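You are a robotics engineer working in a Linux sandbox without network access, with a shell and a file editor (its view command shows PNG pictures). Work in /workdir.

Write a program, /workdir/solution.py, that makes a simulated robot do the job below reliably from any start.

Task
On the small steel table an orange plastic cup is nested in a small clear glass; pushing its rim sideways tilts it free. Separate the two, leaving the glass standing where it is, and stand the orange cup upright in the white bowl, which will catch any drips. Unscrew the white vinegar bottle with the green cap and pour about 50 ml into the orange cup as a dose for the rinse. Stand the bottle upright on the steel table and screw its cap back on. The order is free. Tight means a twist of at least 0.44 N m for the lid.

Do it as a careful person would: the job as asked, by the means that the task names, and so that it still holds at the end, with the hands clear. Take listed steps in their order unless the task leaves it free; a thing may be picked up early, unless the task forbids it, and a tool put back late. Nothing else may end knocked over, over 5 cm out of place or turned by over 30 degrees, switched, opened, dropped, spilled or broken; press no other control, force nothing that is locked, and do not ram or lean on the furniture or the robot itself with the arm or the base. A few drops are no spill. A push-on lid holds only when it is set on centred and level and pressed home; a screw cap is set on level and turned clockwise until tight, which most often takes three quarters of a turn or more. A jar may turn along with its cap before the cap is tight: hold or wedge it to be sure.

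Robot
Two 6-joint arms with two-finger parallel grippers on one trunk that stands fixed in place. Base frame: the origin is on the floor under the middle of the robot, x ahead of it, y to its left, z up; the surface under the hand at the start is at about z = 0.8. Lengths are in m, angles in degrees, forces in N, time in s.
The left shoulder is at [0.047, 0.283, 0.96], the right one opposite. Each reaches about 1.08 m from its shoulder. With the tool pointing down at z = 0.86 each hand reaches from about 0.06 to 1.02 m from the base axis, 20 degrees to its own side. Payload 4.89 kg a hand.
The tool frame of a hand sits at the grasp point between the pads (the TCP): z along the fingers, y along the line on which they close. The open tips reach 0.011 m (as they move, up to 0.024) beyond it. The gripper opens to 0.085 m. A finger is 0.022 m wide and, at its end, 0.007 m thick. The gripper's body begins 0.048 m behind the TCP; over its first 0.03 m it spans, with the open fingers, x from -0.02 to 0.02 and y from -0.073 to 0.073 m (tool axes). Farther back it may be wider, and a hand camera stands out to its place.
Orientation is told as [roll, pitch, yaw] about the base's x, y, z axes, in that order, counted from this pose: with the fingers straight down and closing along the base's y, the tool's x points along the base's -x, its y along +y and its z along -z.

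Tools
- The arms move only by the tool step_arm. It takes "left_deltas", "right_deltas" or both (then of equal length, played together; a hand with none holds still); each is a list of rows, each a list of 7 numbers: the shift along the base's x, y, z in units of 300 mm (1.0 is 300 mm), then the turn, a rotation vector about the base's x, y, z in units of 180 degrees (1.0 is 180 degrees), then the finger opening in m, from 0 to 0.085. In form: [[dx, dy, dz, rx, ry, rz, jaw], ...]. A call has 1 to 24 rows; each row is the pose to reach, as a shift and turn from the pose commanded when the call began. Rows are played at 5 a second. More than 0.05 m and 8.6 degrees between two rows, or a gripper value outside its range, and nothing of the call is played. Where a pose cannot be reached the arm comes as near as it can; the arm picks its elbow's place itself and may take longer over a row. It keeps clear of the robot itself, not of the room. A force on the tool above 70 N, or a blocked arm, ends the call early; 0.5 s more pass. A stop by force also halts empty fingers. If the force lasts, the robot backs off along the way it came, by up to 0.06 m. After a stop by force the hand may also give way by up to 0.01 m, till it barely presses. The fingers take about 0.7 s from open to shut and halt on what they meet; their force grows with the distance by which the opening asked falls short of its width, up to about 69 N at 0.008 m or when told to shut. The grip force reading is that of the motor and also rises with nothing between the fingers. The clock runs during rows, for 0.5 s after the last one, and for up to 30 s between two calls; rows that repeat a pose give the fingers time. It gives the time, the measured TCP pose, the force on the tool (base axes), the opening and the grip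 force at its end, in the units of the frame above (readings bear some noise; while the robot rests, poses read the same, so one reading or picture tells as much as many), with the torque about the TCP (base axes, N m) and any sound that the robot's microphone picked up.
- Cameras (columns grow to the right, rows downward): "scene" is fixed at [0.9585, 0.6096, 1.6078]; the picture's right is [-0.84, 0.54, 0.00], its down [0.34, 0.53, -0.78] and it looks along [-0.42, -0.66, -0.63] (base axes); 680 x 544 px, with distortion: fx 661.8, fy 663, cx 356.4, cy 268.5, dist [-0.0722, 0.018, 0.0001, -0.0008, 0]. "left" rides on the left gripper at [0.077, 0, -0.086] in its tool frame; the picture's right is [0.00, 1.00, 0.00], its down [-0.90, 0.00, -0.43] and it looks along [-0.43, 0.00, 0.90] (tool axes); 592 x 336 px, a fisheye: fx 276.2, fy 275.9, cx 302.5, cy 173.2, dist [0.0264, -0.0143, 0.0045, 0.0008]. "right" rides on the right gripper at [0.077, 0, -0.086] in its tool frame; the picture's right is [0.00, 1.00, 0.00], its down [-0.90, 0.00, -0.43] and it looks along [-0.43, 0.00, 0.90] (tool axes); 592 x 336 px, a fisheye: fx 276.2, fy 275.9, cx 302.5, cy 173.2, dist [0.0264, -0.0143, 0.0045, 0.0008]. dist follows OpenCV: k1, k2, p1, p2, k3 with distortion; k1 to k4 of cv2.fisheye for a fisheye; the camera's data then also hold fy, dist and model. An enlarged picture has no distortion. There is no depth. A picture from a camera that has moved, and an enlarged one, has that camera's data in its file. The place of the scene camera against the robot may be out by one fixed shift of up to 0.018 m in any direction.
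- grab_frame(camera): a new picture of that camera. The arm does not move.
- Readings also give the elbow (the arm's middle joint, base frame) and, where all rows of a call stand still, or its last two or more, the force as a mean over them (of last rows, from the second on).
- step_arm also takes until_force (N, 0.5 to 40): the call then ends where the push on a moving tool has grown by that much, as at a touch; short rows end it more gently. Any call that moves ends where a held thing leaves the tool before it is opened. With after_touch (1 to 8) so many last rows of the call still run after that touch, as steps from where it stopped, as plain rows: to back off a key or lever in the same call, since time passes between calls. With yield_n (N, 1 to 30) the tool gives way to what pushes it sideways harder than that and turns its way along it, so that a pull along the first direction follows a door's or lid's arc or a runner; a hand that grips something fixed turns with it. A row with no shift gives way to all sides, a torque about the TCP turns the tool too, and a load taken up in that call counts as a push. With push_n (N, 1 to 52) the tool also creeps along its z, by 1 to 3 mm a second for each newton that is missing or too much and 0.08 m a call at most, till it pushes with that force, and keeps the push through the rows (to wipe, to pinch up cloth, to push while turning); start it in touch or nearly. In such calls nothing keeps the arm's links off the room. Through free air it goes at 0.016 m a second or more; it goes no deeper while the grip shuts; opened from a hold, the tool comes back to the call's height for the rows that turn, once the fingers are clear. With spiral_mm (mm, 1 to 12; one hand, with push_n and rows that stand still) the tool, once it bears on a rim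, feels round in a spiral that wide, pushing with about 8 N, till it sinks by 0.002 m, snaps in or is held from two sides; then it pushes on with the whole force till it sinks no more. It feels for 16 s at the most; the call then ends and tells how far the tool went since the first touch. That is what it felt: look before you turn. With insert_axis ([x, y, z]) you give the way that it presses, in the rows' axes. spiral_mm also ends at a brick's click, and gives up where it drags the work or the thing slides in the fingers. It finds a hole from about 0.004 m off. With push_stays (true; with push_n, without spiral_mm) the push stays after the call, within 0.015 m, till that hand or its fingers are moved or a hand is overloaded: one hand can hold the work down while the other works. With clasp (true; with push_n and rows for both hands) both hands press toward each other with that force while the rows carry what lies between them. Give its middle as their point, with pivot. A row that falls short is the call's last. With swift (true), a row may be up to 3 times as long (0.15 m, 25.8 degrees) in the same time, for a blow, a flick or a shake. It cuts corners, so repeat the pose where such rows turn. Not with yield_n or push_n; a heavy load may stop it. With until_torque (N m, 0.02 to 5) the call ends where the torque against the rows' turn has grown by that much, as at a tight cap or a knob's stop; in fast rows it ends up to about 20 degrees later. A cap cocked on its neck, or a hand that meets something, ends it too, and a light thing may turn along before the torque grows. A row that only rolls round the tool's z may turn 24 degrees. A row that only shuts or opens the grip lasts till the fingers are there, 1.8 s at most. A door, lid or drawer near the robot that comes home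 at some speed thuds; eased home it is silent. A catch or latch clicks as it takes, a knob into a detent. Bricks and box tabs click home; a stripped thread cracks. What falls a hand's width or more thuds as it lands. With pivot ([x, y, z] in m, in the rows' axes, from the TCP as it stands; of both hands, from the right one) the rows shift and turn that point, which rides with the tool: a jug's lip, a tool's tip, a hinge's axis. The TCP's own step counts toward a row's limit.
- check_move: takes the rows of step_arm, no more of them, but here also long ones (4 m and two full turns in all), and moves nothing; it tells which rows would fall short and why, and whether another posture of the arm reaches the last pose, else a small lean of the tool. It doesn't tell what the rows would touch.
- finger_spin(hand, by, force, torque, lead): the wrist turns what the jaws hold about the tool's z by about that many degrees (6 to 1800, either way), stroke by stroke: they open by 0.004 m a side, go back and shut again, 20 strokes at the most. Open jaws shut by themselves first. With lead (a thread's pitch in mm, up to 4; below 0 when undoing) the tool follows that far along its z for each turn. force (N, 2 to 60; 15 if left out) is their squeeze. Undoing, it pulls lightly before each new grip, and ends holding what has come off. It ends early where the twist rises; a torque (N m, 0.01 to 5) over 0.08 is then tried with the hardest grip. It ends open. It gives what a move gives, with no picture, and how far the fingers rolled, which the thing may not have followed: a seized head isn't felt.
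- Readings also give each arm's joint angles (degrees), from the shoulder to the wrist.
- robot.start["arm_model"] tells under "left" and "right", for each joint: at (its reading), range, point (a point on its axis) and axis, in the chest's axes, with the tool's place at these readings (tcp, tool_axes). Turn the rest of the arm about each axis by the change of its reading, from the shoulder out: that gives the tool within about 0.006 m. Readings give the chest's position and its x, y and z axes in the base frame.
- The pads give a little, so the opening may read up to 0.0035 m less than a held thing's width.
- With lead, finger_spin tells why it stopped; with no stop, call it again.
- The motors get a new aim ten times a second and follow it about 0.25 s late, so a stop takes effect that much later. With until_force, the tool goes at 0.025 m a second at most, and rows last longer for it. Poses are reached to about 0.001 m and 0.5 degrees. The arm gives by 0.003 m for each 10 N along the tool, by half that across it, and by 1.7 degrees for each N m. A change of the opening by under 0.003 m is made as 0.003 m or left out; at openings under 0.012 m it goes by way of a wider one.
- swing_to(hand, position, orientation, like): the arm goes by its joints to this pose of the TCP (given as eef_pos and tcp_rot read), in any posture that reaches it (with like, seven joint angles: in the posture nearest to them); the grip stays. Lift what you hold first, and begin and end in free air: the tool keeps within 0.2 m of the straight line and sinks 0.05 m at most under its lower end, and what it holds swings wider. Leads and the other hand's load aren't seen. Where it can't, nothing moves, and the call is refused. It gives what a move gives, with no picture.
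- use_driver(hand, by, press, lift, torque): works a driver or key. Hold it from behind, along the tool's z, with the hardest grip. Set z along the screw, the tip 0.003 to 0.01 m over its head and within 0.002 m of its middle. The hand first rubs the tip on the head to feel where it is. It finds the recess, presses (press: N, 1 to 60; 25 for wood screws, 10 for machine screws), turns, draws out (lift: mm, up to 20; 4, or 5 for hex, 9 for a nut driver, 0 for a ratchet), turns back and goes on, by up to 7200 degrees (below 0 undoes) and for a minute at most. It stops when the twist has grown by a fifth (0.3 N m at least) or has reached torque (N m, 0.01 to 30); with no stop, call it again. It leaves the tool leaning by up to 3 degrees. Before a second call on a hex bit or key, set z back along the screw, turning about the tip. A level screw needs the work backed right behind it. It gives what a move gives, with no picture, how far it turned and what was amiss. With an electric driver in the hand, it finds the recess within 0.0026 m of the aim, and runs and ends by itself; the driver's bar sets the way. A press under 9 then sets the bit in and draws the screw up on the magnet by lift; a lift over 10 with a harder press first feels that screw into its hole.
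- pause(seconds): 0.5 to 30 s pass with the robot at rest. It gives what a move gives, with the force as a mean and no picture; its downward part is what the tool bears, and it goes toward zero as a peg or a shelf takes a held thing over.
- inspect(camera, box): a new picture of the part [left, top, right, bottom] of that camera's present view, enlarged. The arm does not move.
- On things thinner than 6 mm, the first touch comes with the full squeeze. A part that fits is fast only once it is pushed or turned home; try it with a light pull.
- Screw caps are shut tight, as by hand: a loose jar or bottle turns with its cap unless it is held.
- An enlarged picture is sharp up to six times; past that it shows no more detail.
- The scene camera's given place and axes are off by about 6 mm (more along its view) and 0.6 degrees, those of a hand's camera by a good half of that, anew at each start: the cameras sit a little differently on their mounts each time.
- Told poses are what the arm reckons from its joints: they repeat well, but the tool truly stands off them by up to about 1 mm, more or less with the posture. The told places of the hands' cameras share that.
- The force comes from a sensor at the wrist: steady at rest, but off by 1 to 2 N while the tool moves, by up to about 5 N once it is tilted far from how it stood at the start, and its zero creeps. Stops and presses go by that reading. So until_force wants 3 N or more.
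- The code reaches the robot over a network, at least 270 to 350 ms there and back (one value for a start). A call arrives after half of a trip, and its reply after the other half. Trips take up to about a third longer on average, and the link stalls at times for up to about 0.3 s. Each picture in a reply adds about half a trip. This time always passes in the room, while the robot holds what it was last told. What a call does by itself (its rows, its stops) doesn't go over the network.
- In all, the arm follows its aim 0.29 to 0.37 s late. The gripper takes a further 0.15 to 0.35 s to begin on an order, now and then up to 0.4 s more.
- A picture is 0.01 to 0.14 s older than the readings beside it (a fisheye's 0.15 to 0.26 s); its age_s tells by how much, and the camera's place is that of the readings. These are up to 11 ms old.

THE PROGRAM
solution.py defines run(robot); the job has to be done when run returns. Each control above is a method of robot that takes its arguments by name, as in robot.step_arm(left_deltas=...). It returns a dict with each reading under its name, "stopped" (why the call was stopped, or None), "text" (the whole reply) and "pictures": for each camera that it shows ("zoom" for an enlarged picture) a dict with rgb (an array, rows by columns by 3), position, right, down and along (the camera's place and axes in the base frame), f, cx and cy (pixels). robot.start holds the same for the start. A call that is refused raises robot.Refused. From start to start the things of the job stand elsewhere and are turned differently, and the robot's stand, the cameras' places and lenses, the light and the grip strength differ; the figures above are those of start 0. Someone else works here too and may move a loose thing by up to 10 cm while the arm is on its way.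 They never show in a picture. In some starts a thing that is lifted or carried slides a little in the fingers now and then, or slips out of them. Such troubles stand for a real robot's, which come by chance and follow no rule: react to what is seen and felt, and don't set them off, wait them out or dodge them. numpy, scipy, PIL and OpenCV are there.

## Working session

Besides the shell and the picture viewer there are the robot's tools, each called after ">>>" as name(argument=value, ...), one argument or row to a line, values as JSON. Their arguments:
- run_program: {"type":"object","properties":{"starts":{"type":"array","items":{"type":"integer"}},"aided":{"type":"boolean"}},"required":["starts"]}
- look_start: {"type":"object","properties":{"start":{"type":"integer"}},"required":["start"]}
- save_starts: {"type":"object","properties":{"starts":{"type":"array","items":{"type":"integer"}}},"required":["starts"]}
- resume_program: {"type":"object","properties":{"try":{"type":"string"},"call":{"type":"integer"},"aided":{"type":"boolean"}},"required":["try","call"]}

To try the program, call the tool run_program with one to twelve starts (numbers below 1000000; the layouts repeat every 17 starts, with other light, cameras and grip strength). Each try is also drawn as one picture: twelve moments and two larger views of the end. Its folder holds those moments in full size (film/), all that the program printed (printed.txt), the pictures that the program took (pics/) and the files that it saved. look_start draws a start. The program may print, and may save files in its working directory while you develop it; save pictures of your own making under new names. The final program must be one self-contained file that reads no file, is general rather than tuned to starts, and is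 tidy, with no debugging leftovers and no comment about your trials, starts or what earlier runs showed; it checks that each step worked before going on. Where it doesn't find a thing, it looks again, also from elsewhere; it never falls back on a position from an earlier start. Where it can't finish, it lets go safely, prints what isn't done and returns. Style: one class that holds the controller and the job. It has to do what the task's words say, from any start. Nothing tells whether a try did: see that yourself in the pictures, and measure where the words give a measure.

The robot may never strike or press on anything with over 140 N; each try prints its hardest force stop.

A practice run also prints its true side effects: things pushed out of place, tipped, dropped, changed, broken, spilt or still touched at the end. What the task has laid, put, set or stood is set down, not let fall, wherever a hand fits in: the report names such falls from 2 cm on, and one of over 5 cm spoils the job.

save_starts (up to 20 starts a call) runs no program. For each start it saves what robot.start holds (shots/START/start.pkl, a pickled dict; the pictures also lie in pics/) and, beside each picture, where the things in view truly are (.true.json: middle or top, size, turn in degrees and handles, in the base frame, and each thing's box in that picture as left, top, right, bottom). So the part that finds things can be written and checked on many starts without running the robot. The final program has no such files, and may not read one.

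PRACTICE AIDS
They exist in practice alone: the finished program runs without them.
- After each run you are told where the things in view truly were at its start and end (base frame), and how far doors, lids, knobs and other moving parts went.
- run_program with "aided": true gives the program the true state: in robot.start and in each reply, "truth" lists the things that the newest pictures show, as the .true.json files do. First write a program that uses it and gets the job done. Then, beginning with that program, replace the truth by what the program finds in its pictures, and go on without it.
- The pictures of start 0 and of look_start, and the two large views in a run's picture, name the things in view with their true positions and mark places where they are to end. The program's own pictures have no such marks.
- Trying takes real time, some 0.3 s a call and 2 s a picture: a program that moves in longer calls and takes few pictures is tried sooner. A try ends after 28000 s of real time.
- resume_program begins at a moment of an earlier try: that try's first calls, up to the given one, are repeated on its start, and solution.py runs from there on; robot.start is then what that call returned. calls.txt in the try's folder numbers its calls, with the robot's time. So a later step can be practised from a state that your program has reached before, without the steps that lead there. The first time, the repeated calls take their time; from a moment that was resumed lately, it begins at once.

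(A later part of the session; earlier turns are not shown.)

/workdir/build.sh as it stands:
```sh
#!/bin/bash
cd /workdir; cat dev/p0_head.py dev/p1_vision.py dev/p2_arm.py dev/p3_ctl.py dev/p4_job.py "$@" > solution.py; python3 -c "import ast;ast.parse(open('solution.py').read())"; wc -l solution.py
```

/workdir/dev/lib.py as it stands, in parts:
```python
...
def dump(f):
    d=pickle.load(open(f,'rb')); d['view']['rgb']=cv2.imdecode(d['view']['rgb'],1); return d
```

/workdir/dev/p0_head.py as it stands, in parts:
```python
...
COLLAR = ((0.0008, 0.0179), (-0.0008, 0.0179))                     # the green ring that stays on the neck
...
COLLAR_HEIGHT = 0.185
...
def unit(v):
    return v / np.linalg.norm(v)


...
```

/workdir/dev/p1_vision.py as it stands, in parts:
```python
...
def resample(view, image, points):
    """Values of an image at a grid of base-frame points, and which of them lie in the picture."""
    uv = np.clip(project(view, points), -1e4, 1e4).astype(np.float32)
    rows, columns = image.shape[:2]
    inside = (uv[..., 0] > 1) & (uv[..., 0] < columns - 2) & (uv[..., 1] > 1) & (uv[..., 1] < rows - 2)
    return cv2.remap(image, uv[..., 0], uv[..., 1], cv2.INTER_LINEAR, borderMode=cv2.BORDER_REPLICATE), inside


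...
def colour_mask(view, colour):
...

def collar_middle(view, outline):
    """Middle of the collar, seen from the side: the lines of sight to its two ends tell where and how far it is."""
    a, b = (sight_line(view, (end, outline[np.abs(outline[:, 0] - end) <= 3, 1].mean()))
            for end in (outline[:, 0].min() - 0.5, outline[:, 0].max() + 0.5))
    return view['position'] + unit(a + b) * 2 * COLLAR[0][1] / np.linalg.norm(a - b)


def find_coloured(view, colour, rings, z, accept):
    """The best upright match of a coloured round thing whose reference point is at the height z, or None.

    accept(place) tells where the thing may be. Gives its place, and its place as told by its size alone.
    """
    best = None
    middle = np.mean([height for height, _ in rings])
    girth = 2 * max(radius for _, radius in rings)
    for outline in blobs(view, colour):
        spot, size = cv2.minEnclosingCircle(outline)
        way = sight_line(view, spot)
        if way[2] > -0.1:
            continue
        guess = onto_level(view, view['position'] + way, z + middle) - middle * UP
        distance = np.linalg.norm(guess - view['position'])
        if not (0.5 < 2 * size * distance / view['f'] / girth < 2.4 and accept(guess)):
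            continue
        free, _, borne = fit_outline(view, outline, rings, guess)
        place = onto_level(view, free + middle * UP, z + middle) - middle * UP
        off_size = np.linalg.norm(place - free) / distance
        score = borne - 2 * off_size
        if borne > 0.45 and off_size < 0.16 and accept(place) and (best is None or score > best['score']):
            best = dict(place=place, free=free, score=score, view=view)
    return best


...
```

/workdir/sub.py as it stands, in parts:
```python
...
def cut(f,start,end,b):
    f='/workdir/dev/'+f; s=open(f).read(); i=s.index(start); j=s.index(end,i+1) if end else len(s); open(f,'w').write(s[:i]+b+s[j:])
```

```bash
cd /workdir && cat dev/e8.py dev/e7.py dev/lib.py dev/p9_log.py rep.sh sub.py; ls runs | tail -30; ls runs/025_start126
```

```text
import sys; sys.path.insert(0,'/workdir/dev')
from lib import *
def mask(view,sat,lo=28):
    smooth = cv2.GaussianBlur(view['rgb'], (0, 0), 1.2)
    h,s,v = cv2.split(cv2.cvtColor(smooth, cv2.COLOR_RGB2HSV))
    return ((h>lo)&(h<54)&(s>sat)&(v>24)).astype(np.uint8)
def bl(view,sat,close,thin,least=1400):
    m=mask(view,sat)
    if close: m=cv2.morphologyEx(m,cv2.MORPH_CLOSE,np.ones((1,close),np.uint8))
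    m=cv2.morphologyEx(m,cv2.MORPH_OPEN,cv2.getStructuringElement(cv2.MORPH_ELLIPSE,(thin,thin)))
    o,_=cv2.findContours(m,cv2.RETR_EXTERNAL,cv2.CHAIN_APPROX_NONE)
    return [x[:,0] for x in o if cv2.contourArea(x)>=least]
V={'old':(80,0,7),'s60':(60,0,7),'s50':(50,0,7),'s40':(40,0,7),'s80t3':(80,0,3),'s60t3':(60,0,3),'s80c':(80,61,5),'s60c':(60,41,5)}
R={k:{} for k in V}
for f in sorted(glob.glob('runs/021_*/d*_bottle.pkl')):
    d=dump(f); v=d['view']; p,rot=d['pose']; o,a=d['held']; t=d['truth']['bottle']
    if t is None: continue
    true=(np.array(t['centre'])-p)@rot+0.081*a
    for k,par in V.items():
        c=[(collar_middle(v,x)-p)@rot for x in bl(v,*par)]
        c=[x-true for x in c if (np.abs(x-true)<(0.045,0.008,0.022)).all()]
        R[k].setdefault(f.split('/')[1],[]).append((min(c,key=np.linalg.norm)*1000 if c else np.full(3,np.nan),t['tilt'],f))
print(v['rgb'].shape)
for k in V:
    dev=[];print(k,end=' ')
    for run,L in R[k].items():
        e=np.array([x[0] for x in L]); m=np.nanmedian(e,0); dev.append(e-m); print(np.round(m[[0,2]],1),end='')
    dev=np.concatenate(dev); print('\n   n',len(dev),'miss',np.isnan(dev[:,0]).sum(),'max',np.nanmax(np.abs(dev),0),'p95',np.nanpercentile(np.abs(dev),95,axis=0))
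k='s80t3'; bad=[]
for run,L in R[k].items():
    e=np.array([x[0] for x in L]); m=np.nanmedian(e,0)
    bad+=[(abs(x[0][2]-m[2]),np.round(x[0]-m,1),x[1],x[2]) for x in L]
bad.sort(key=lambda b:-b[0]); seen=set(); out=[]
for b in bad:
    r=b[3].split('/')[1]
    if r not in seen: seen.add(r); print(b[1:]); out.append(b[3])
ims=[]
for f in out[:6]:
    v=dump(f)['view']; im=v['rgb'].copy()
    for o in bl(v,80,0,3): cv2.polylines(im,[o.reshape(-1,1,2)],True,(255,0,0),1)
    ims.append(cv2.resize(im[120:320,120:470],None,fx=2,fy=2))
cv2.imwrite('m.png',cv2.cvtColor(np.vstack([np.hstack(ims[i:i+2]) for i in range(0,6,2)]),cv2.COLOR_RGB2BGR))
import sys; sys.path.insert(0,'/workdir'); sys.path.insert(0,'/workdir/dev')
from solution import *
from lib import *
ims=[]
for f in sys.argv[1:]:
    d=dump(f); v=d['view']; im=v['rgb'].copy()
    for o in blobs(v,'green',1400,3): cv2.polylines(im,[o.reshape(-1,1,2)],True,(255,0,0),1)
    ims.append(cv2.resize(im,(480,480)))
while len(ims)%3: ims.append(np.zeros_like(ims[0]))
cv2.imwrite('m.png',cv2.cvtColor(np.vstack([np.hstack(ims[i:i+3]) for i in range(0,len(ims),3)]),cv2.COLOR_RGB2BGR))
import sys,pickle,json,time,glob
for f in('p0_head','p1_vision','p2_arm'): exec(open(f'/workdir/dev/{f}.py').read())
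np.set_printoptions(precision=4,suppress=True,linewidth=200)
def mk(p):
    ax=np.stack([p['right'],p['down'],p['along']],1); return dict(p,axes=ax,position=np.array(p['position']),told=(np.array(p['position']),ax))
def load(png):
    return mk(dict(json.load(open(png[:-4]+'.json')),rgb=cv2.imread(png)[...,::-1].copy()))
def dump(f):
    d=pickle.load(open(f,'rb')); d['view']['rgb']=cv2.imdecode(d['view']['rgb'],1); return d


# ---- dev logging
import time as _time, traceback as _tb
np.set_printoptions(precision=4, suppress=True, linewidth=220)
_N = dict(bottle='cleaning vinegar bottle', cup='dosing cup', bowl='breakfast bowl', mug='breakfast cup', cap='lid', glass='small glass')
_T0=_time.time()
RESUME = None
class Logged(VinegarDose):
    def __init__(s, robot):
        s.truth = {}; s.n = 0; s.depth = 0; s.upd(robot.start); super().__init__(robot)
    def upd(s, r):
        for t in r.get('truth', []):
            if t['name'] == 'lid' and t['centre'][0] > 0.8 and abs(t['centre'][2] - 1.11) < 0.03: continue
            old = s.truth.get(t['name'])
            short = {v: k for k, v in _N.items()}.get(t['name'])
            if old is not None and short and 'centre' in t:
                busy = getattr(s, 'busy', {}).get(short, -1)
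                if busy < old['n'] - 1 and (np.linalg.norm(np.subtract(old['centre'], t['centre'])) > 0.004 or abs(old['tilt'] - t['tilt']) > 5):
                    s.say('!! moved', short, old['centre'], t['centre'], 'tilt', t['tilt'], 'since call', old['n'])
            s.truth[t['name']] = t; t['n'] = s.n
    def say(s, *a): print(f"[{s.n} {getattr(s,'now',{}).get('time',0):.0f} r{_time.time()-_T0:.0f}]" + ' ' * s.depth, *a, flush=True)
    def call(s, control, **k):
        r = super().call(control, **k); s.n += 1
        s.busy = dict(getattr(s, 'busy', {}), **{n: s.n for n in list(s.held) + (['cap'] if 'bottle' in s.held and s.cap == 'on' else [])}); s.upd(r)
        if r.get('stopped') or r.get('heard'): s.say('  stop:' if not r.get('heard') and 'left the tool' not in str(r.get('stopped')) else '!! stop:', str(r.get('stopped'))[:100], '| heard:', r.get('heard'))
        if control in ('finger_spin', 'check_move') or 'spiral_mm' in k: s.say('  ', control, {a: b for a, b in r.items() if not a.startswith(('left', 'right', 'chest')) and a not in ('text', 'truth', 'pictures', 'stopped')}, r[HELPER + '_eef_pos'], r[HELPER + '_width'], s.truth.get('lid', {}).get('centre'), '| rolled', r.get('fingers rolled'))
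        return r
    def tr(s, name):
        t = s.truth.get(_N[name])
        return None if t is None or t['n'] < s.n - 1 else t
    def sight(s, view, name, within=None):
        f = super().sight(view, name, within)
        if s.n:
            t = s.truth.get(_N[name])
            s.say('  see', name, view['camera'], within, 'none' if f is None else f"{f['place']} sc {f['score']:.2f} dz {1000*(f['free'][2]-f['place'][2]):.1f}" + ('' if t is None else f" err {np.round((f['place']-t['centre'])[:2]*1000,1)}"))
        return f
    def picture(s, *a, **k):
        s.last = super().picture(*a, **k); return s.last
    def dump(s, tag, **k):
        import pickle
        v = dict(s.last); v['rgb'] = cv2.imencode('.png', v['rgb'])[1]
        pickle.dump(dict(view=v, truth={n: s.truth.get(m) for n, m in _N.items()}, n=s.n, now={a: b for a, b in s.now.items() if a not in ('pictures', 'truth')}, error=dict(s.error), place=dict(s.place), **k), open(f'd{s.n:03d}_{tag}.pkl', 'wb'))
    def next_step(s):
        import pickle
        state = {k: v for k, v in s.__dict__.items() if k not in ('robot', 'now', 'last')}
        pickle.dump(state, open(f's{s.n:03d}.pkl', 'wb')); return super().next_step()
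    def seen_in_hand(s, hand, name, mark):
        r = super().seen_in_hand(hand, name, mark); s.dump(name, pose=s.pose(hand), held=s.held[name], seen=r); return r
    def slide(s, hand, name):
        r = super().slide(hand, name); o, a = s.held[name]; p, R = s.pose(hand); t = s.tr(name)
        c = p + R @ (o + dict(cup=-0.035, bottle=0.104, cap=0)[name] * a)
        s.say('  hold', name, r if r is None else np.round(r * 1000, 1), f'w {s.width(hand):.4f}', np.round(o * 1000, 1), np.round(a, 3), f'tilt {np.degrees(np.arccos(min(1,(R@a)[2]))):.1f}',
              '' if t is None else f"err {np.round((c-t['centre'])*1000,1)} true tilt {t['tilt']} true in tool {np.round((t['centre']-p)@R*1000,1)}")
        if t is not None:
            now = (t['centre'] - p) @ R; was = s.__dict__.setdefault('was', {}).get(name)
            if was is not None and was[0] == s.takes and np.linalg.norm(now - was[1]) > 0.0022: s.say('!! slid', name, np.round((now - was[1]) * 1000, 1), 'tilt', t['tilt'])
            s.was[name] = s.takes, now
        return r
    def take(s, *a, **k):
        s.takes = getattr(s, 'takes', 0) + 1; return super().take(*a, **k)
    def recover(s):
        s.say('!! recover'); super().recover(); s.picture('scene'); s.dump('recover')
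        s.say('!! after', {k: (s.truth.get(m, {}).get('centre'), s.truth.get(m, {}).get('tilt'), s.truth.get(m, {}).get('n')) for k, m in _N.items() if k in ('cup', 'cap', 'bottle')})
    def fit_camera(s, camera, sightings, known=None):
        r = super().fit_camera(camera, sightings, known); s.say('  camera', camera, np.round(s.error[camera] * 1000, 1), f'miss {r*1000:.2f}'); return r
    def glass_stayed(s, lift):
        r = super().glass_stayed(lift); s.say('  glass stayed' if r else '!! glass came', lift); return r
    def glance(s, *names):
        b = dict(s.place); super().glance(*names)
        for n in names:
            if n in b and b[n] is not s.place[n]: s.say('!! glance moved', n, b[n], s.place[n])
    def plan_cup(s):
        s.say('  table', s.table, s.truth.get('ware table', {}).get('top')); return super().plan_cup()
    def gauge(s):
        r = super().gauge(); s.dump('gauge', tilt=s.tilt, ml=s.poured); s.say(f"  t {s.now['time']:.1f} tilt {s.tilt:.1f} ml {s.poured:.1f} fz {s.now[HOLDER+'_contact_force'][2]} mean {s.now.get(HOLDER+'_mean force')} true tilt {s.truth[_N['bottle']]['tilt']}")
def _wrap(name):
    def f(s, *a, **k):
        s.say(name, *[x for x in a if isinstance(x, str)]); s.depth += 1
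        try: return getattr(super(Logged, s), name)(*a, **k)
        except Exception as e: s.say('!! raised', repr(e)[:160]); raise
        finally: s.depth -= 1
    f.__name__ = name; setattr(Logged, name, f)
for _n in 'get_bearings calibrate locate survey stand_cup reach_cup take_cup take_bottle unscrew bring_bottle pour return_bottle seat_cap line_up_cap tighten let_go free_cup calibrate_scene flip_wrist lay_cap fetch_cap move_bottle'.split():
    if hasattr(VinegarDose, _n): _wrap(_n)
def run(robot):
    if RESUME:
        import pickle
        job = Logged.__new__(Logged); job.__dict__.update(pickle.load(open(RESUME, 'rb'))); job.robot = robot; job.now = robot.start
    else: job = Logged(robot)
    try: job.work()
    except Exception as e: print('CRASH', repr(e), [(f.name, f.lineno) for f in _tb.extract_tb(e.__traceback__) if f.name != 'f'])
    print(' ' * 1900 + '|')
    print('END', job.to_do, f'poured {job.poured:.1f} t {job.now["time"]:.0f} calls {job.n} cpu {_time.process_time():.0f}')
#!/bin/bash
# rep.sh NNN : short report of a run
for d in /workdir/runs/$1_start*; do echo "== $(basename $d) $(tail -1 $d/printed.txt | cut -c1-150)"; grep -E '!!|CRASH|^[a-z ]+: ' $d/printed.txt | uniq | cut -c1-${2:-170} | head -${3:-10}; done
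def sub(f,a,b):
    f='/workdir/dev/'+f; s=open(f).read(); assert s.count(a)==1,(f,s.count(a),a); open(f,'w').write(s.replace(a,b))
def cut(f,start,end,b):
    f='/workdir/dev/'+f; s=open(f).read(); i=s.index(start); j=s.index(end,i+1) if end else len(s); open(f,'w').write(s[:i]+b+s[j:])
021_start114
021_start115
021_start116
021_start117
021_start118
021_start20
022_start110
023_start110
023_start112
023_start116
023_start117
023_start118
023_start119
023_start120
023_start121
023_start122
023_start123
023_start124
023_start20
024_start125
024_start126
024_start127
024_start128
024_start129
024_start130
025_start125
025_start126
025_start128
025_start129
025_start130
calls.txt
d042_cup.pkl
d047_cup.pkl
d055_cup.pkl
d058_cup.pkl
d088_cap.pkl
d092_cap.pkl
d100_bottle.pkl
d103_bottle.pkl
d105_bottle.pkl
d110_bottle.pkl
d112_gauge.pkl
d113_bottle.pkl
d115_gauge.pkl
d117_gauge.pkl
d119_gauge.pkl
d120_bottle.pkl
d122_gauge.pkl
d124_gauge.pkl
d126_gauge.pkl
d127_bottle.pkl
d129_gauge.pkl
d131_gauge.pkl
d133_gauge.pkl
d134_bottle.pkl
d136_gauge.pkl
d138_gauge.pkl
d140_gauge.pkl
d141_bottle.pkl
d143_gauge.pkl
d145_gauge.pkl
d147_gauge.pkl
d148_bottle.pkl
d150_gauge.pkl
d152_gauge.pkl
d154_gauge.pkl
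d155_bottle.pkl
d157_gauge.pkl
d159_gauge.pkl
d161_gauge.pkl
d162_bottle.pkl
d164_gauge.pkl
d166_gauge.pkl
d168_gauge.pkl
d170_gauge.pkl
d172_gauge.pkl
d174_gauge.pkl
d176_gauge.pkl
d178_gauge.pkl
d180_gauge.pkl
d182_gauge.pkl
d184_gauge.pkl
d186_gauge.pkl
d188_gauge.pkl
d190_gauge.pkl
d192_gauge.pkl
d194_gauge.pkl
d196_gauge.pkl
d198_gauge.pkl
d201_gauge.pkl
d206_bottle.pkl
d208_bottle.pkl
d216_bottle.pkl
d236_cap.pkl
d269_recover.pkl
d300_recover.pkl
d331_recover.pkl
d362_recover.pkl
film
film.png
pics
printed.txt
s000.pkl
s020.pkl
s047.pkl
s061.pkl
s081.pkl
s088.pkl
s097.pkl
s201.pkl
s216.pkl
s236.pkl
s269.pkl
s300.pkl
s331.pkl
solution.py
```

```bash
cd /workdir && python3 dev/e7.py runs/025_start126/d100_bottle.pkl runs/025_start126/d110_bottle.pkl runs/025_start126/d162_bottle.pkl runs/025_start126/d208_bottle.pkl runs/023_start110/$(ls runs/023_start110 | grep bottle.pkl | sed -n 6p) runs/023_start20/$(ls runs/023_start20 | grep bottle.pkl | sed -n 2p); ls runs/*/d*_bottle.pkl | wc -l; ls -d runs/*/d*_bottle.pkl | cut -d/ -f2 | cut -d_ -f1 | uniq -c
```

```text
797
     20 015
     29 016
     24 017
     60 019
     81 020
    259 021
      2 022
    166 023
     85 024
     71 025
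```

View /workdir/m.png

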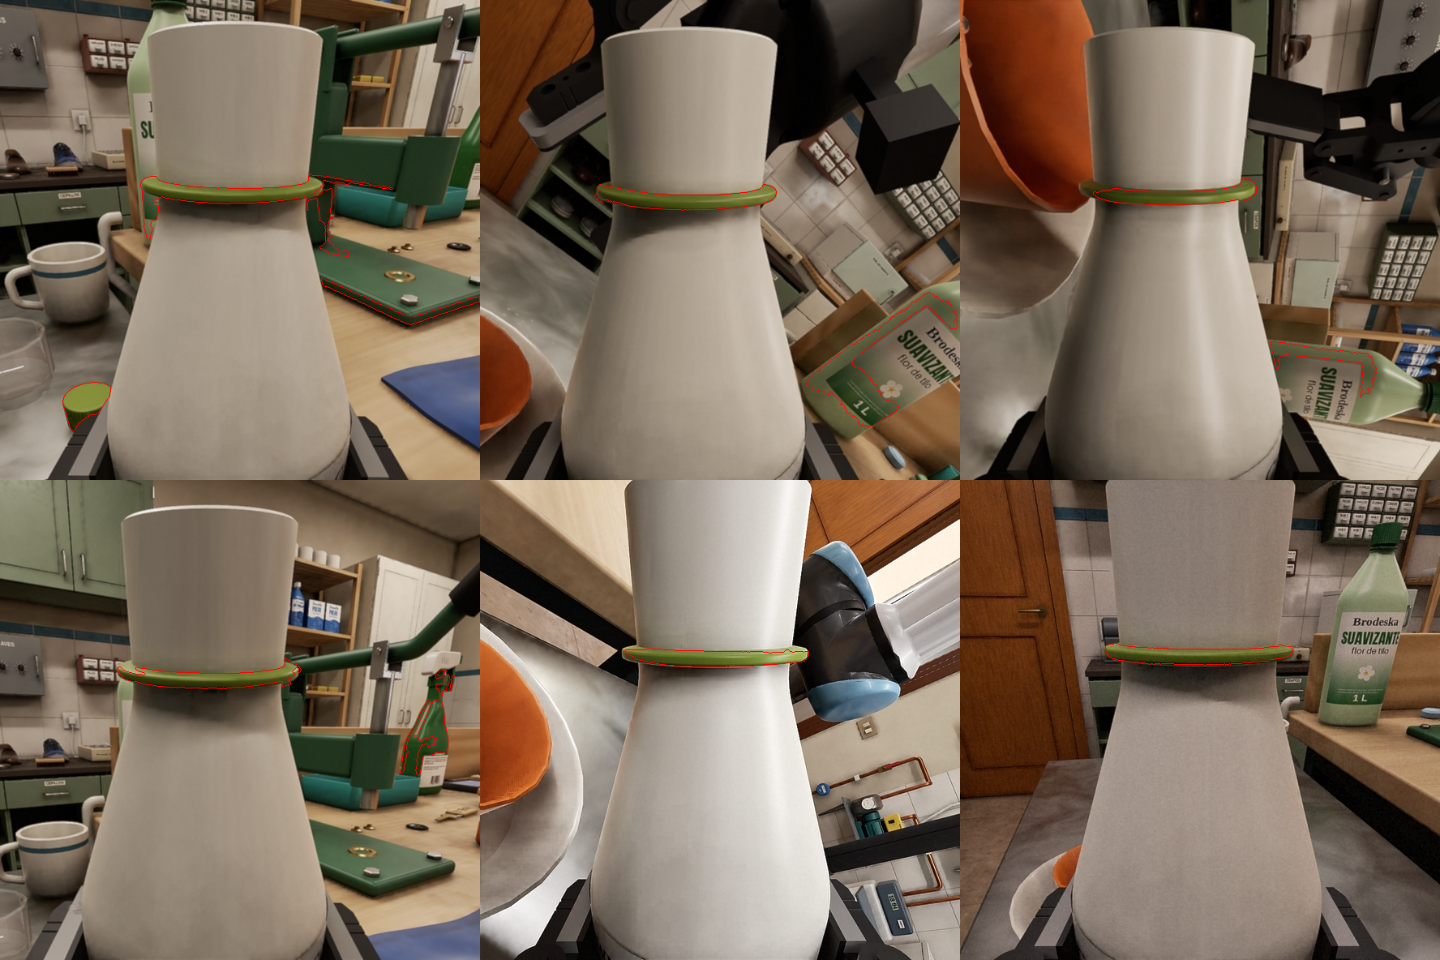

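```bash
cd /workdir && cp -r dev dev_bak_$(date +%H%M) && python3 - <<'E'
from sub import *
cut('p1_vision.py','def collar_middle','def find_coloured','''def collar_height(view, centre, axis):
    """How far along the bottle's axis from centre its collar is, a thin green band across the neck; None if unseen."""
    way = view['position'] - centre
    front = unit(way - (way @ axis) * axis)
    angles = np.radians(np.linspace(-30, 30, 21))[:, None]
    arc = COLLAR[0][1] * (np.cos(angles) * front + np.sin(angles) * np.cross(axis, front))
    heights = np.linspace(-0.05, 0.05, 401)
    green, inside = resample(view, colour_mask(view, 'green').astype(np.float32),
                             centre + heights[:, None, None] * axis + arc)
    band, beside = np.abs(heights) < 0.0011, np.abs(np.abs(heights) - 0.006) < 0.003
    scores = np.convolve((green * inside).mean(1), band / band.sum() - 2 * beside / beside.sum(), 'same')
    best = np.argmax(scores - 2 * np.abs(heights))
    return heights[best] if scores[best] > 0.4 else None


''')
E
cat > dev/e9.py <<'E'
import sys; sys.path.insert(0,'/workdir/dev')
from lib import *
R={}
for f in sorted(glob.glob('runs/02[0-9]_*/d*_bottle.pkl')):
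    d=dump(f); v=d['view']; p,rot=d['pose']; o,a=d['held']; t=d['truth']['bottle']
    if t is None or t['n']<d['n']-1: continue
    true=(np.array(t['centre'])-p)@rot+0.081*a
    mark=o+COLLAR_HEIGHT*a
    h=collar_height(v,p+rot@mark,rot@a)
    R.setdefault(f.split('/')[1],[]).append((np.nan if h is None else 1000*(h-(true-mark)@a),np.nan if h is None else h*1000,t['tilt'],f))
n=0
for run,L in R.items():
    e=np.array([x[0] for x in L]); n+=len(e)
    print(run,len(e),'miss',np.isnan(e).sum(),'med %.1f'%np.nanmedian(e),'dev from first %.1f'%np.nanmax(np.abs(e-e[0])),'hmax %.1f'%np.nanmax(np.abs([x[1] for x in L])), L[int(np.nanargmax(np.abs(e-e[0])))][3].split('/')[-1])
print(n)
E
python3 dev/e9.py
```

```text
020_start100 6 miss 0 med 2.8 dev from first 2.5 hmax 4.0 d180_bottle.pkl
020_start101 6 miss 0 med 0.1 dev from first 1.2 hmax 1.0 d091_bottle.pkl
020_start102 6 miss 0 med 1.9 dev from first 0.4 hmax 2.7 d086_bottle.pkl
020_start103 6 miss 0 med 1.9 dev from first 1.4 hmax 1.8 d089_bottle.pkl
020_start104 6 miss 0 med 0.5 dev from first 0.5 hmax 1.0 d179_bottle.pkl
020_start105 6 miss 0 med 0.5 dev from first 1.1 hmax 1.3 d164_bottle.pkl
020_start106 21 miss 0 med -0.6 dev from first 1.5 hmax 28.8 d253_bottle.pkl
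020_start107 6 miss 0 med 2.6 dev from first 0.4 hmax 2.7 d083_bottle.pkl
020_start108 6 miss 0 med -0.9 dev from first 1.7 hmax 5.3 d175_bottle.pkl
020_start21 6 miss 0 med 0.2 dev from first 0.4 hmax 0.3 d108_bottle.pkl
020_start31 6 miss 0 med 1.3 dev from first 0.3 hmax 1.8 d193_bottle.pkl
021_start106 13 miss 0 med -0.9 dev from first 1.7 hmax 0.5 d141_bottle.pkl
021_start109 13 miss 0 med -1.7 dev from first 0.8 hmax 2.3 d179_bottle.pkl
021_start110 32 miss 0 med 0.7 dev from first 3.7 hmax 4.8 d223_bottle.pkl
021_start111 12 miss 0 med -1.4 dev from first 1.2 hmax 2.0 d082_bottle.pkl
021_start112 25 miss 0 med 0.5 dev from first 1.6 hmax 15.5 d175_bottle.pkl
021_start113 13 miss 0 med 2.3 dev from first 1.7 hmax 2.7 d117_bottle.pkl
021_start114 13 miss 0 med 1.4 dev from first 0.6 hmax 1.8 d100_bottle.pkl
021_start115 13 miss 0 med 2.5 dev from first 0.6 hmax 2.5 d175_bottle.pkl
021_start116 30 miss 0 med 1.1 dev from first 1.1 hmax 2.2 d187_bottle.pkl
021_start117 30 miss 0 med 1.2 dev from first 0.8 hmax 2.3 d138_bottle.pkl
021_start118 33 miss 0 med 0.8 dev from first 0.9 hmax 1.5 d160_bottle.pkl
021_start20 32 miss 0 med 5.7 dev from first 1.6 hmax 6.2 d101_bottle.pkl
022_start110 2 miss 0 med 1.8 dev from first 0.1 hmax 2.2 d125_bottle.pkl
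023_start110 14 miss 0 med 1.4 dev from first 1.4 hmax 2.2 d129_bottle.pkl
023_start112 14 miss 0 med -0.6 dev from first 1.6 hmax 2.3 d173_bottle.pkl
023_start116 14 miss 0 med 0.9 dev from first 1.4 hmax 2.2 d134_bottle.pkl
023_start117 13 miss 0 med 1.8 dev from first 1.5 hmax 4.3 d115_bottle.pkl
023_start118 14 miss 0 med 0.5 dev from first 1.3 hmax 1.3 d123_bottle.pkl
023_start119 13 miss 0 med -0.1 dev from first 0.3 hmax 0.5 d088_bottle.pkl
023_start120 14 miss 0 med 1.7 dev from first 0.9 hmax 2.0 d135_bottle.pkl
023_start121 14 miss 0 med 0.9 dev from first 1.0 hmax 1.3 d094_bottle.pkl
023_start122 14 miss 0 med 1.2 dev from first 1.8 hmax 10.8 d108_bottle.pkl
023_start123 14 miss 0 med 0.8 dev from first 0.5 hmax 1.0 d200_bottle.pkl
023_start124 14 miss 0 med 2.2 dev from first 2.0 hmax 3.5 d122_bottle.pkl
023_start20 14 miss 0 med 6.0 dev from first 1.5 hmax 6.5 d094_bottle.pkl
024_start125 32 miss 0 med 1.5 dev from first 1.3 hmax 3.0 d196_bottle.pkl
024_start127 15 miss 0 med 0.1 dev from first 1.2 hmax 1.3 d139_bottle.pkl
024_start128 15 miss 0 med -0.4 dev from first 1.8 hmax 1.0 d101_bottle.pkl
024_start129 8 miss 0 med 1.1 dev from first 1.1 hmax 1.3 d127_bottle.pkl
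024_start130 15 miss 0 med 3.7 dev from first 0.8 hmax 4.0 d117_bottle.pkl
025_start125 14 miss 0 med 1.8 dev from first 0.7 hmax 2.5 d124_bottle.pkl
025_start126 15 miss 0 med -3.6 dev from first 5.6 hmax 4.8 d120_bottle.pkl
025_start128 14 miss 0 med -0.6 dev from first 1.2 hmax 0.8 d143_bottle.pkl
025_start129 14 miss 0 med 0.7 dev from first 0.9 hmax 1.3 d200_bottle.pkl
025_start130 14 miss 0 med 3.6 dev from first 0.7 hmax 4.2 d093_bottle.pkl
664
```

```bash
cd /workdir && grep -n -A200 'return_bottle' runs/025_start126/printed.txt | cut -c1-200 | head -90
```

```text
145:[201 319 r1293] return_bottle
146-[206 333 r1397]    hold bottle [ 0.6 -0.   2.6] w 0.0652 [-109.2    0.5  -10.4] [0.99  0.004 0.139] tilt 0.4 err [ 1.9 -0.8 -0.2] true tilt 13 true in tool [-5.8  0.4  2.2]
147-[208 337 r1425]    hold bottle [ 0.2 -0.  -2.4] w 0.0652 [-107.9    0.5  -12.7] [0.986 0.004 0.166] tilt 0.4 err [ 1.5 -2.   0.3] true tilt 14 true in tool [-5.2 -0.1  2.3]
148-[210 343 r1445]    stop: stopped in row 13 (left hand): the force on the tool changed by as much as was asked; the commanded  | heard: None
149-[216 354 r1493]    hold bottle None w 0.0628 [-109.1    0.7    9.3] [ 0.996 -0.003 -0.085] tilt 0.0 err [-19.6  11.2   0. ] true tilt 0 true in tool [-3.6  0.3 22.9]
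150-[216 354 r1493] !! shove cap cap [-41.  47.]
151-[216 354 r1493] fetch_cap
152-[216 354 r1493]  let_go left
153-[221 368 r1536]  locate right cap
154-[223 372 r1556]     see cap right 0.02 none
155-[224 372 r1559]     see cap right None [ 0.6666 -0.0949  0.811 ] sc 0.74 dz -10.3 err [-2.4  0.1]
156-[226 376 r1570]     see cap right 0.02 [ 0.6672 -0.0949  0.811 ] sc 0.98 dz -2.1 err [-1.8  0.1]
157-[228 378 r1581]    see cap right 0.02 [ 0.6672 -0.0952  0.811 ] sc 0.64 dz -1.7 err [-1.8 -0.2]
158-[230 381 r1592]    see cap right 0.02 [ 0.6672 -0.0954  0.811 ] sc 0.60 dz -1.9 err [-1.8 -0.4]
159-[232 385 r1607]    see cap right 0.02 none
160-[233 385 r1610]    see cap right None [ 0.6673 -0.0954  0.811 ] sc 0.55 dz -2.9 err [-1.7 -0.4]
161-[236 390 r1630]    hold cap [-0.  0.  0.] w 0.0352 [-0.2  0.  12.7] [-0.002 -0.01  -1.   ] tilt 0.0 err [-1.8 -0.8 -0.3] true tilt 0 true in tool [-2.2 -0.2 12.4]
162-[236 390 r1630] take_bottle
163-[237 390 r1634]    see cup scene None [0.665 0.109 0.874] sc 0.78 dz 0.0 err [-2.  1.]
164-[237 390 r1635]  calibrate right
165-[243 409 r1684]    see bottle right 0.02 none
166-[244 409 r1686]    see bottle right None none
167-[246 409 r1690]    see cup scene None [0.665 0.109 0.874] sc 0.81 dz 0.0 err [-2.  1.]
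168-[246 409 r1692]  calibrate right
169-[250 421 r1709]    see bottle right 0.02 none
170-[251 421 r1711]    see bottle right None none
171-[253 421 r1715]    see cup scene None [0.665 0.109 0.874] sc 0.80 dz 0.0 err [-2.  1.]
172-[253 421 r1717]  calibrate right
173-[257 432 r1735]    see bottle right 0.02 none
174-[258 432 r1737]    see bottle right None none
175-[260 432 r1742]    see cup scene None [0.665 0.109 0.874] sc 0.80 dz 0.0 err [-2.  1.]
176-[260 432 r1743]  calibrate right
177-[264 444 r1760]    see bottle right 0.02 none
178-[265 444 r1763]    see bottle right None none
179-[266 444 r1765]  !! raised RuntimeError('the fingers did not get round the bottle')
180-take bottle: the fingers did not get round the bottle
181-[266 444 r1765] !! recover
182-[268 448 r1771]   see cup scene None [0.665 0.109 0.874] sc 0.79 dz 0.0 err [-2.  1.]
183-[269 448 r1774] !! after {'bottle': ([0.514, -0.123, 0.904], 0, 269), 'cup': ([0.667, 0.108, 0.839], 0, 269), 'cap': ([0.496, -0.112, 1.057], 0, 269)}
184-[269 448 r1774] take_bottle
185-[270 448 r1776]    see cup scene None [0.665 0.109 0.874] sc 0.79 dz 0.0 err [-2.  1.]
186-[270 448 r1777]  calibrate right
187-[274 459 r1795]    see bottle right 0.02 none
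188-[275 459 r1798]    see bottle right None none
189-[277 459 r1802]    see cup scene None [0.665 0.109 0.874] sc 0.80 dz 0.0 err [-2.  1.]
190-[277 459 r1803]  calibrate right
191-[281 470 r1824]    see bottle right 0.02 none
192-[282 470 r1827]    see bottle right None none
193-[284 470 r1833]    see cup scene None [0.665 0.109 0.874] sc 0.81 dz 0.0 err [-2.  1.]
194-[284 470 r1834]  calibrate right
195-[288 481 r1853]    see bottle right 0.02 none
196-[289 481 r1855]    see bottle right None none
197-[291 481 r1860]    see cup scene None [0.665 0.109 0.874] sc 0.81 dz 0.0 err [-2.  1.]
198-[291 481 r1861]  calibrate right
199-[295 493 r1884]    see bottle right 0.02 none
200-[296 493 r1887]    see bottle right None none
201-[297 493 r1890]  !! raised RuntimeError('the fingers did not get round the bottle')
202-take bottle: the fingers did not get round the bottle
203-[297 493 r1890] !! recover
204-[299 497 r1897]   see cup scene None [0.665 0.109 0.874] sc 0.81 dz 0.0 err [-2.  1.]
205-[300 497 r1901] !! after {'bottle': ([0.514, -0.123, 0.904], 0, 300), 'cup': ([0.667, 0.108, 0.839], 0, 300), 'cap': ([0.496, -0.112, 1.058], 0, 300)}
206-[300 497 r1901] take_bottle
207-[301 497 r1903]    see cup scene None [0.665 0.109 0.874] sc 0.80 dz 0.0 err [-2.  1.]
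208-[301 497 r1905]  calibrate right
209-[305 508 r1928]    see bottle right 0.02 none
210-[306 508 r1930]    see bottle right None none
211-[308 508 r1936]    see cup scene None [0.665 0.109 0.874] sc 0.81 dz 0.0 err [-2.  1.]
212-[308 508 r1937]  calibrate right
213-[312 520 r1959]    see bottle right 0.02 none
214-[313 520 r1962]    see bottle right None none
215-[315 520 r1967]    see cup scene None [0.665 0.109 0.874] sc 0.80 dz 0.0 err [-2.  1.]
216-[315 520 r1968]  calibrate right
217-[319 531 r1994]    see bottle right 0.02 none
218-[320 531 r1997]    see bottle right None none
219-[322 531 r2003]    see cup scene None [0.665 0.109 0.874] sc 0.80 dz 0.0 err [-2.  1.]
220-[322 531 r2005]  calibrate right
221-[326 542 r2029]    see bottle right 0.02 none
222-[327 542 r2033]    see bottle right None none
223-[328 542 r2035]  !! raised RuntimeError('the fingers did not get round the bottle')
224-take bottle: the fingers did not get round the bottle
225-[328 542 r2035] !! recover
226-[330 546 r2043]   see cup scene None [0.665 0.109 0.874] sc 0.82 dz 0.0 err [-2.  1.]
227-[331 546 r2046] !! after {'bottle': ([0.514, -0.123, 0.904], 0, 331), 'cup': ([0.667, 0.108, 0.839], 0, 331), 'cap': ([0.496, -0.112, 1.058], 0, 331)}
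228-[331 546 r2046] take_bottle
229-[332 546 r2049]    see cup scene None [0.665 0.109 0.874] sc 0.81 dz 0.0 err [-2.  1.]
230-[332 546 r2050]  calibrate right
231-[336 557 r2082]    see bottle right 0.02 none
232-[337 557 r2086]    see bottle right None none
233-[339 557 r2092]    see cup scene None [0.665 0.109 0.874] sc 0.81 dz 0.0 err [-2.  1.]
234-[339 557 r2093]  calibrate right
```

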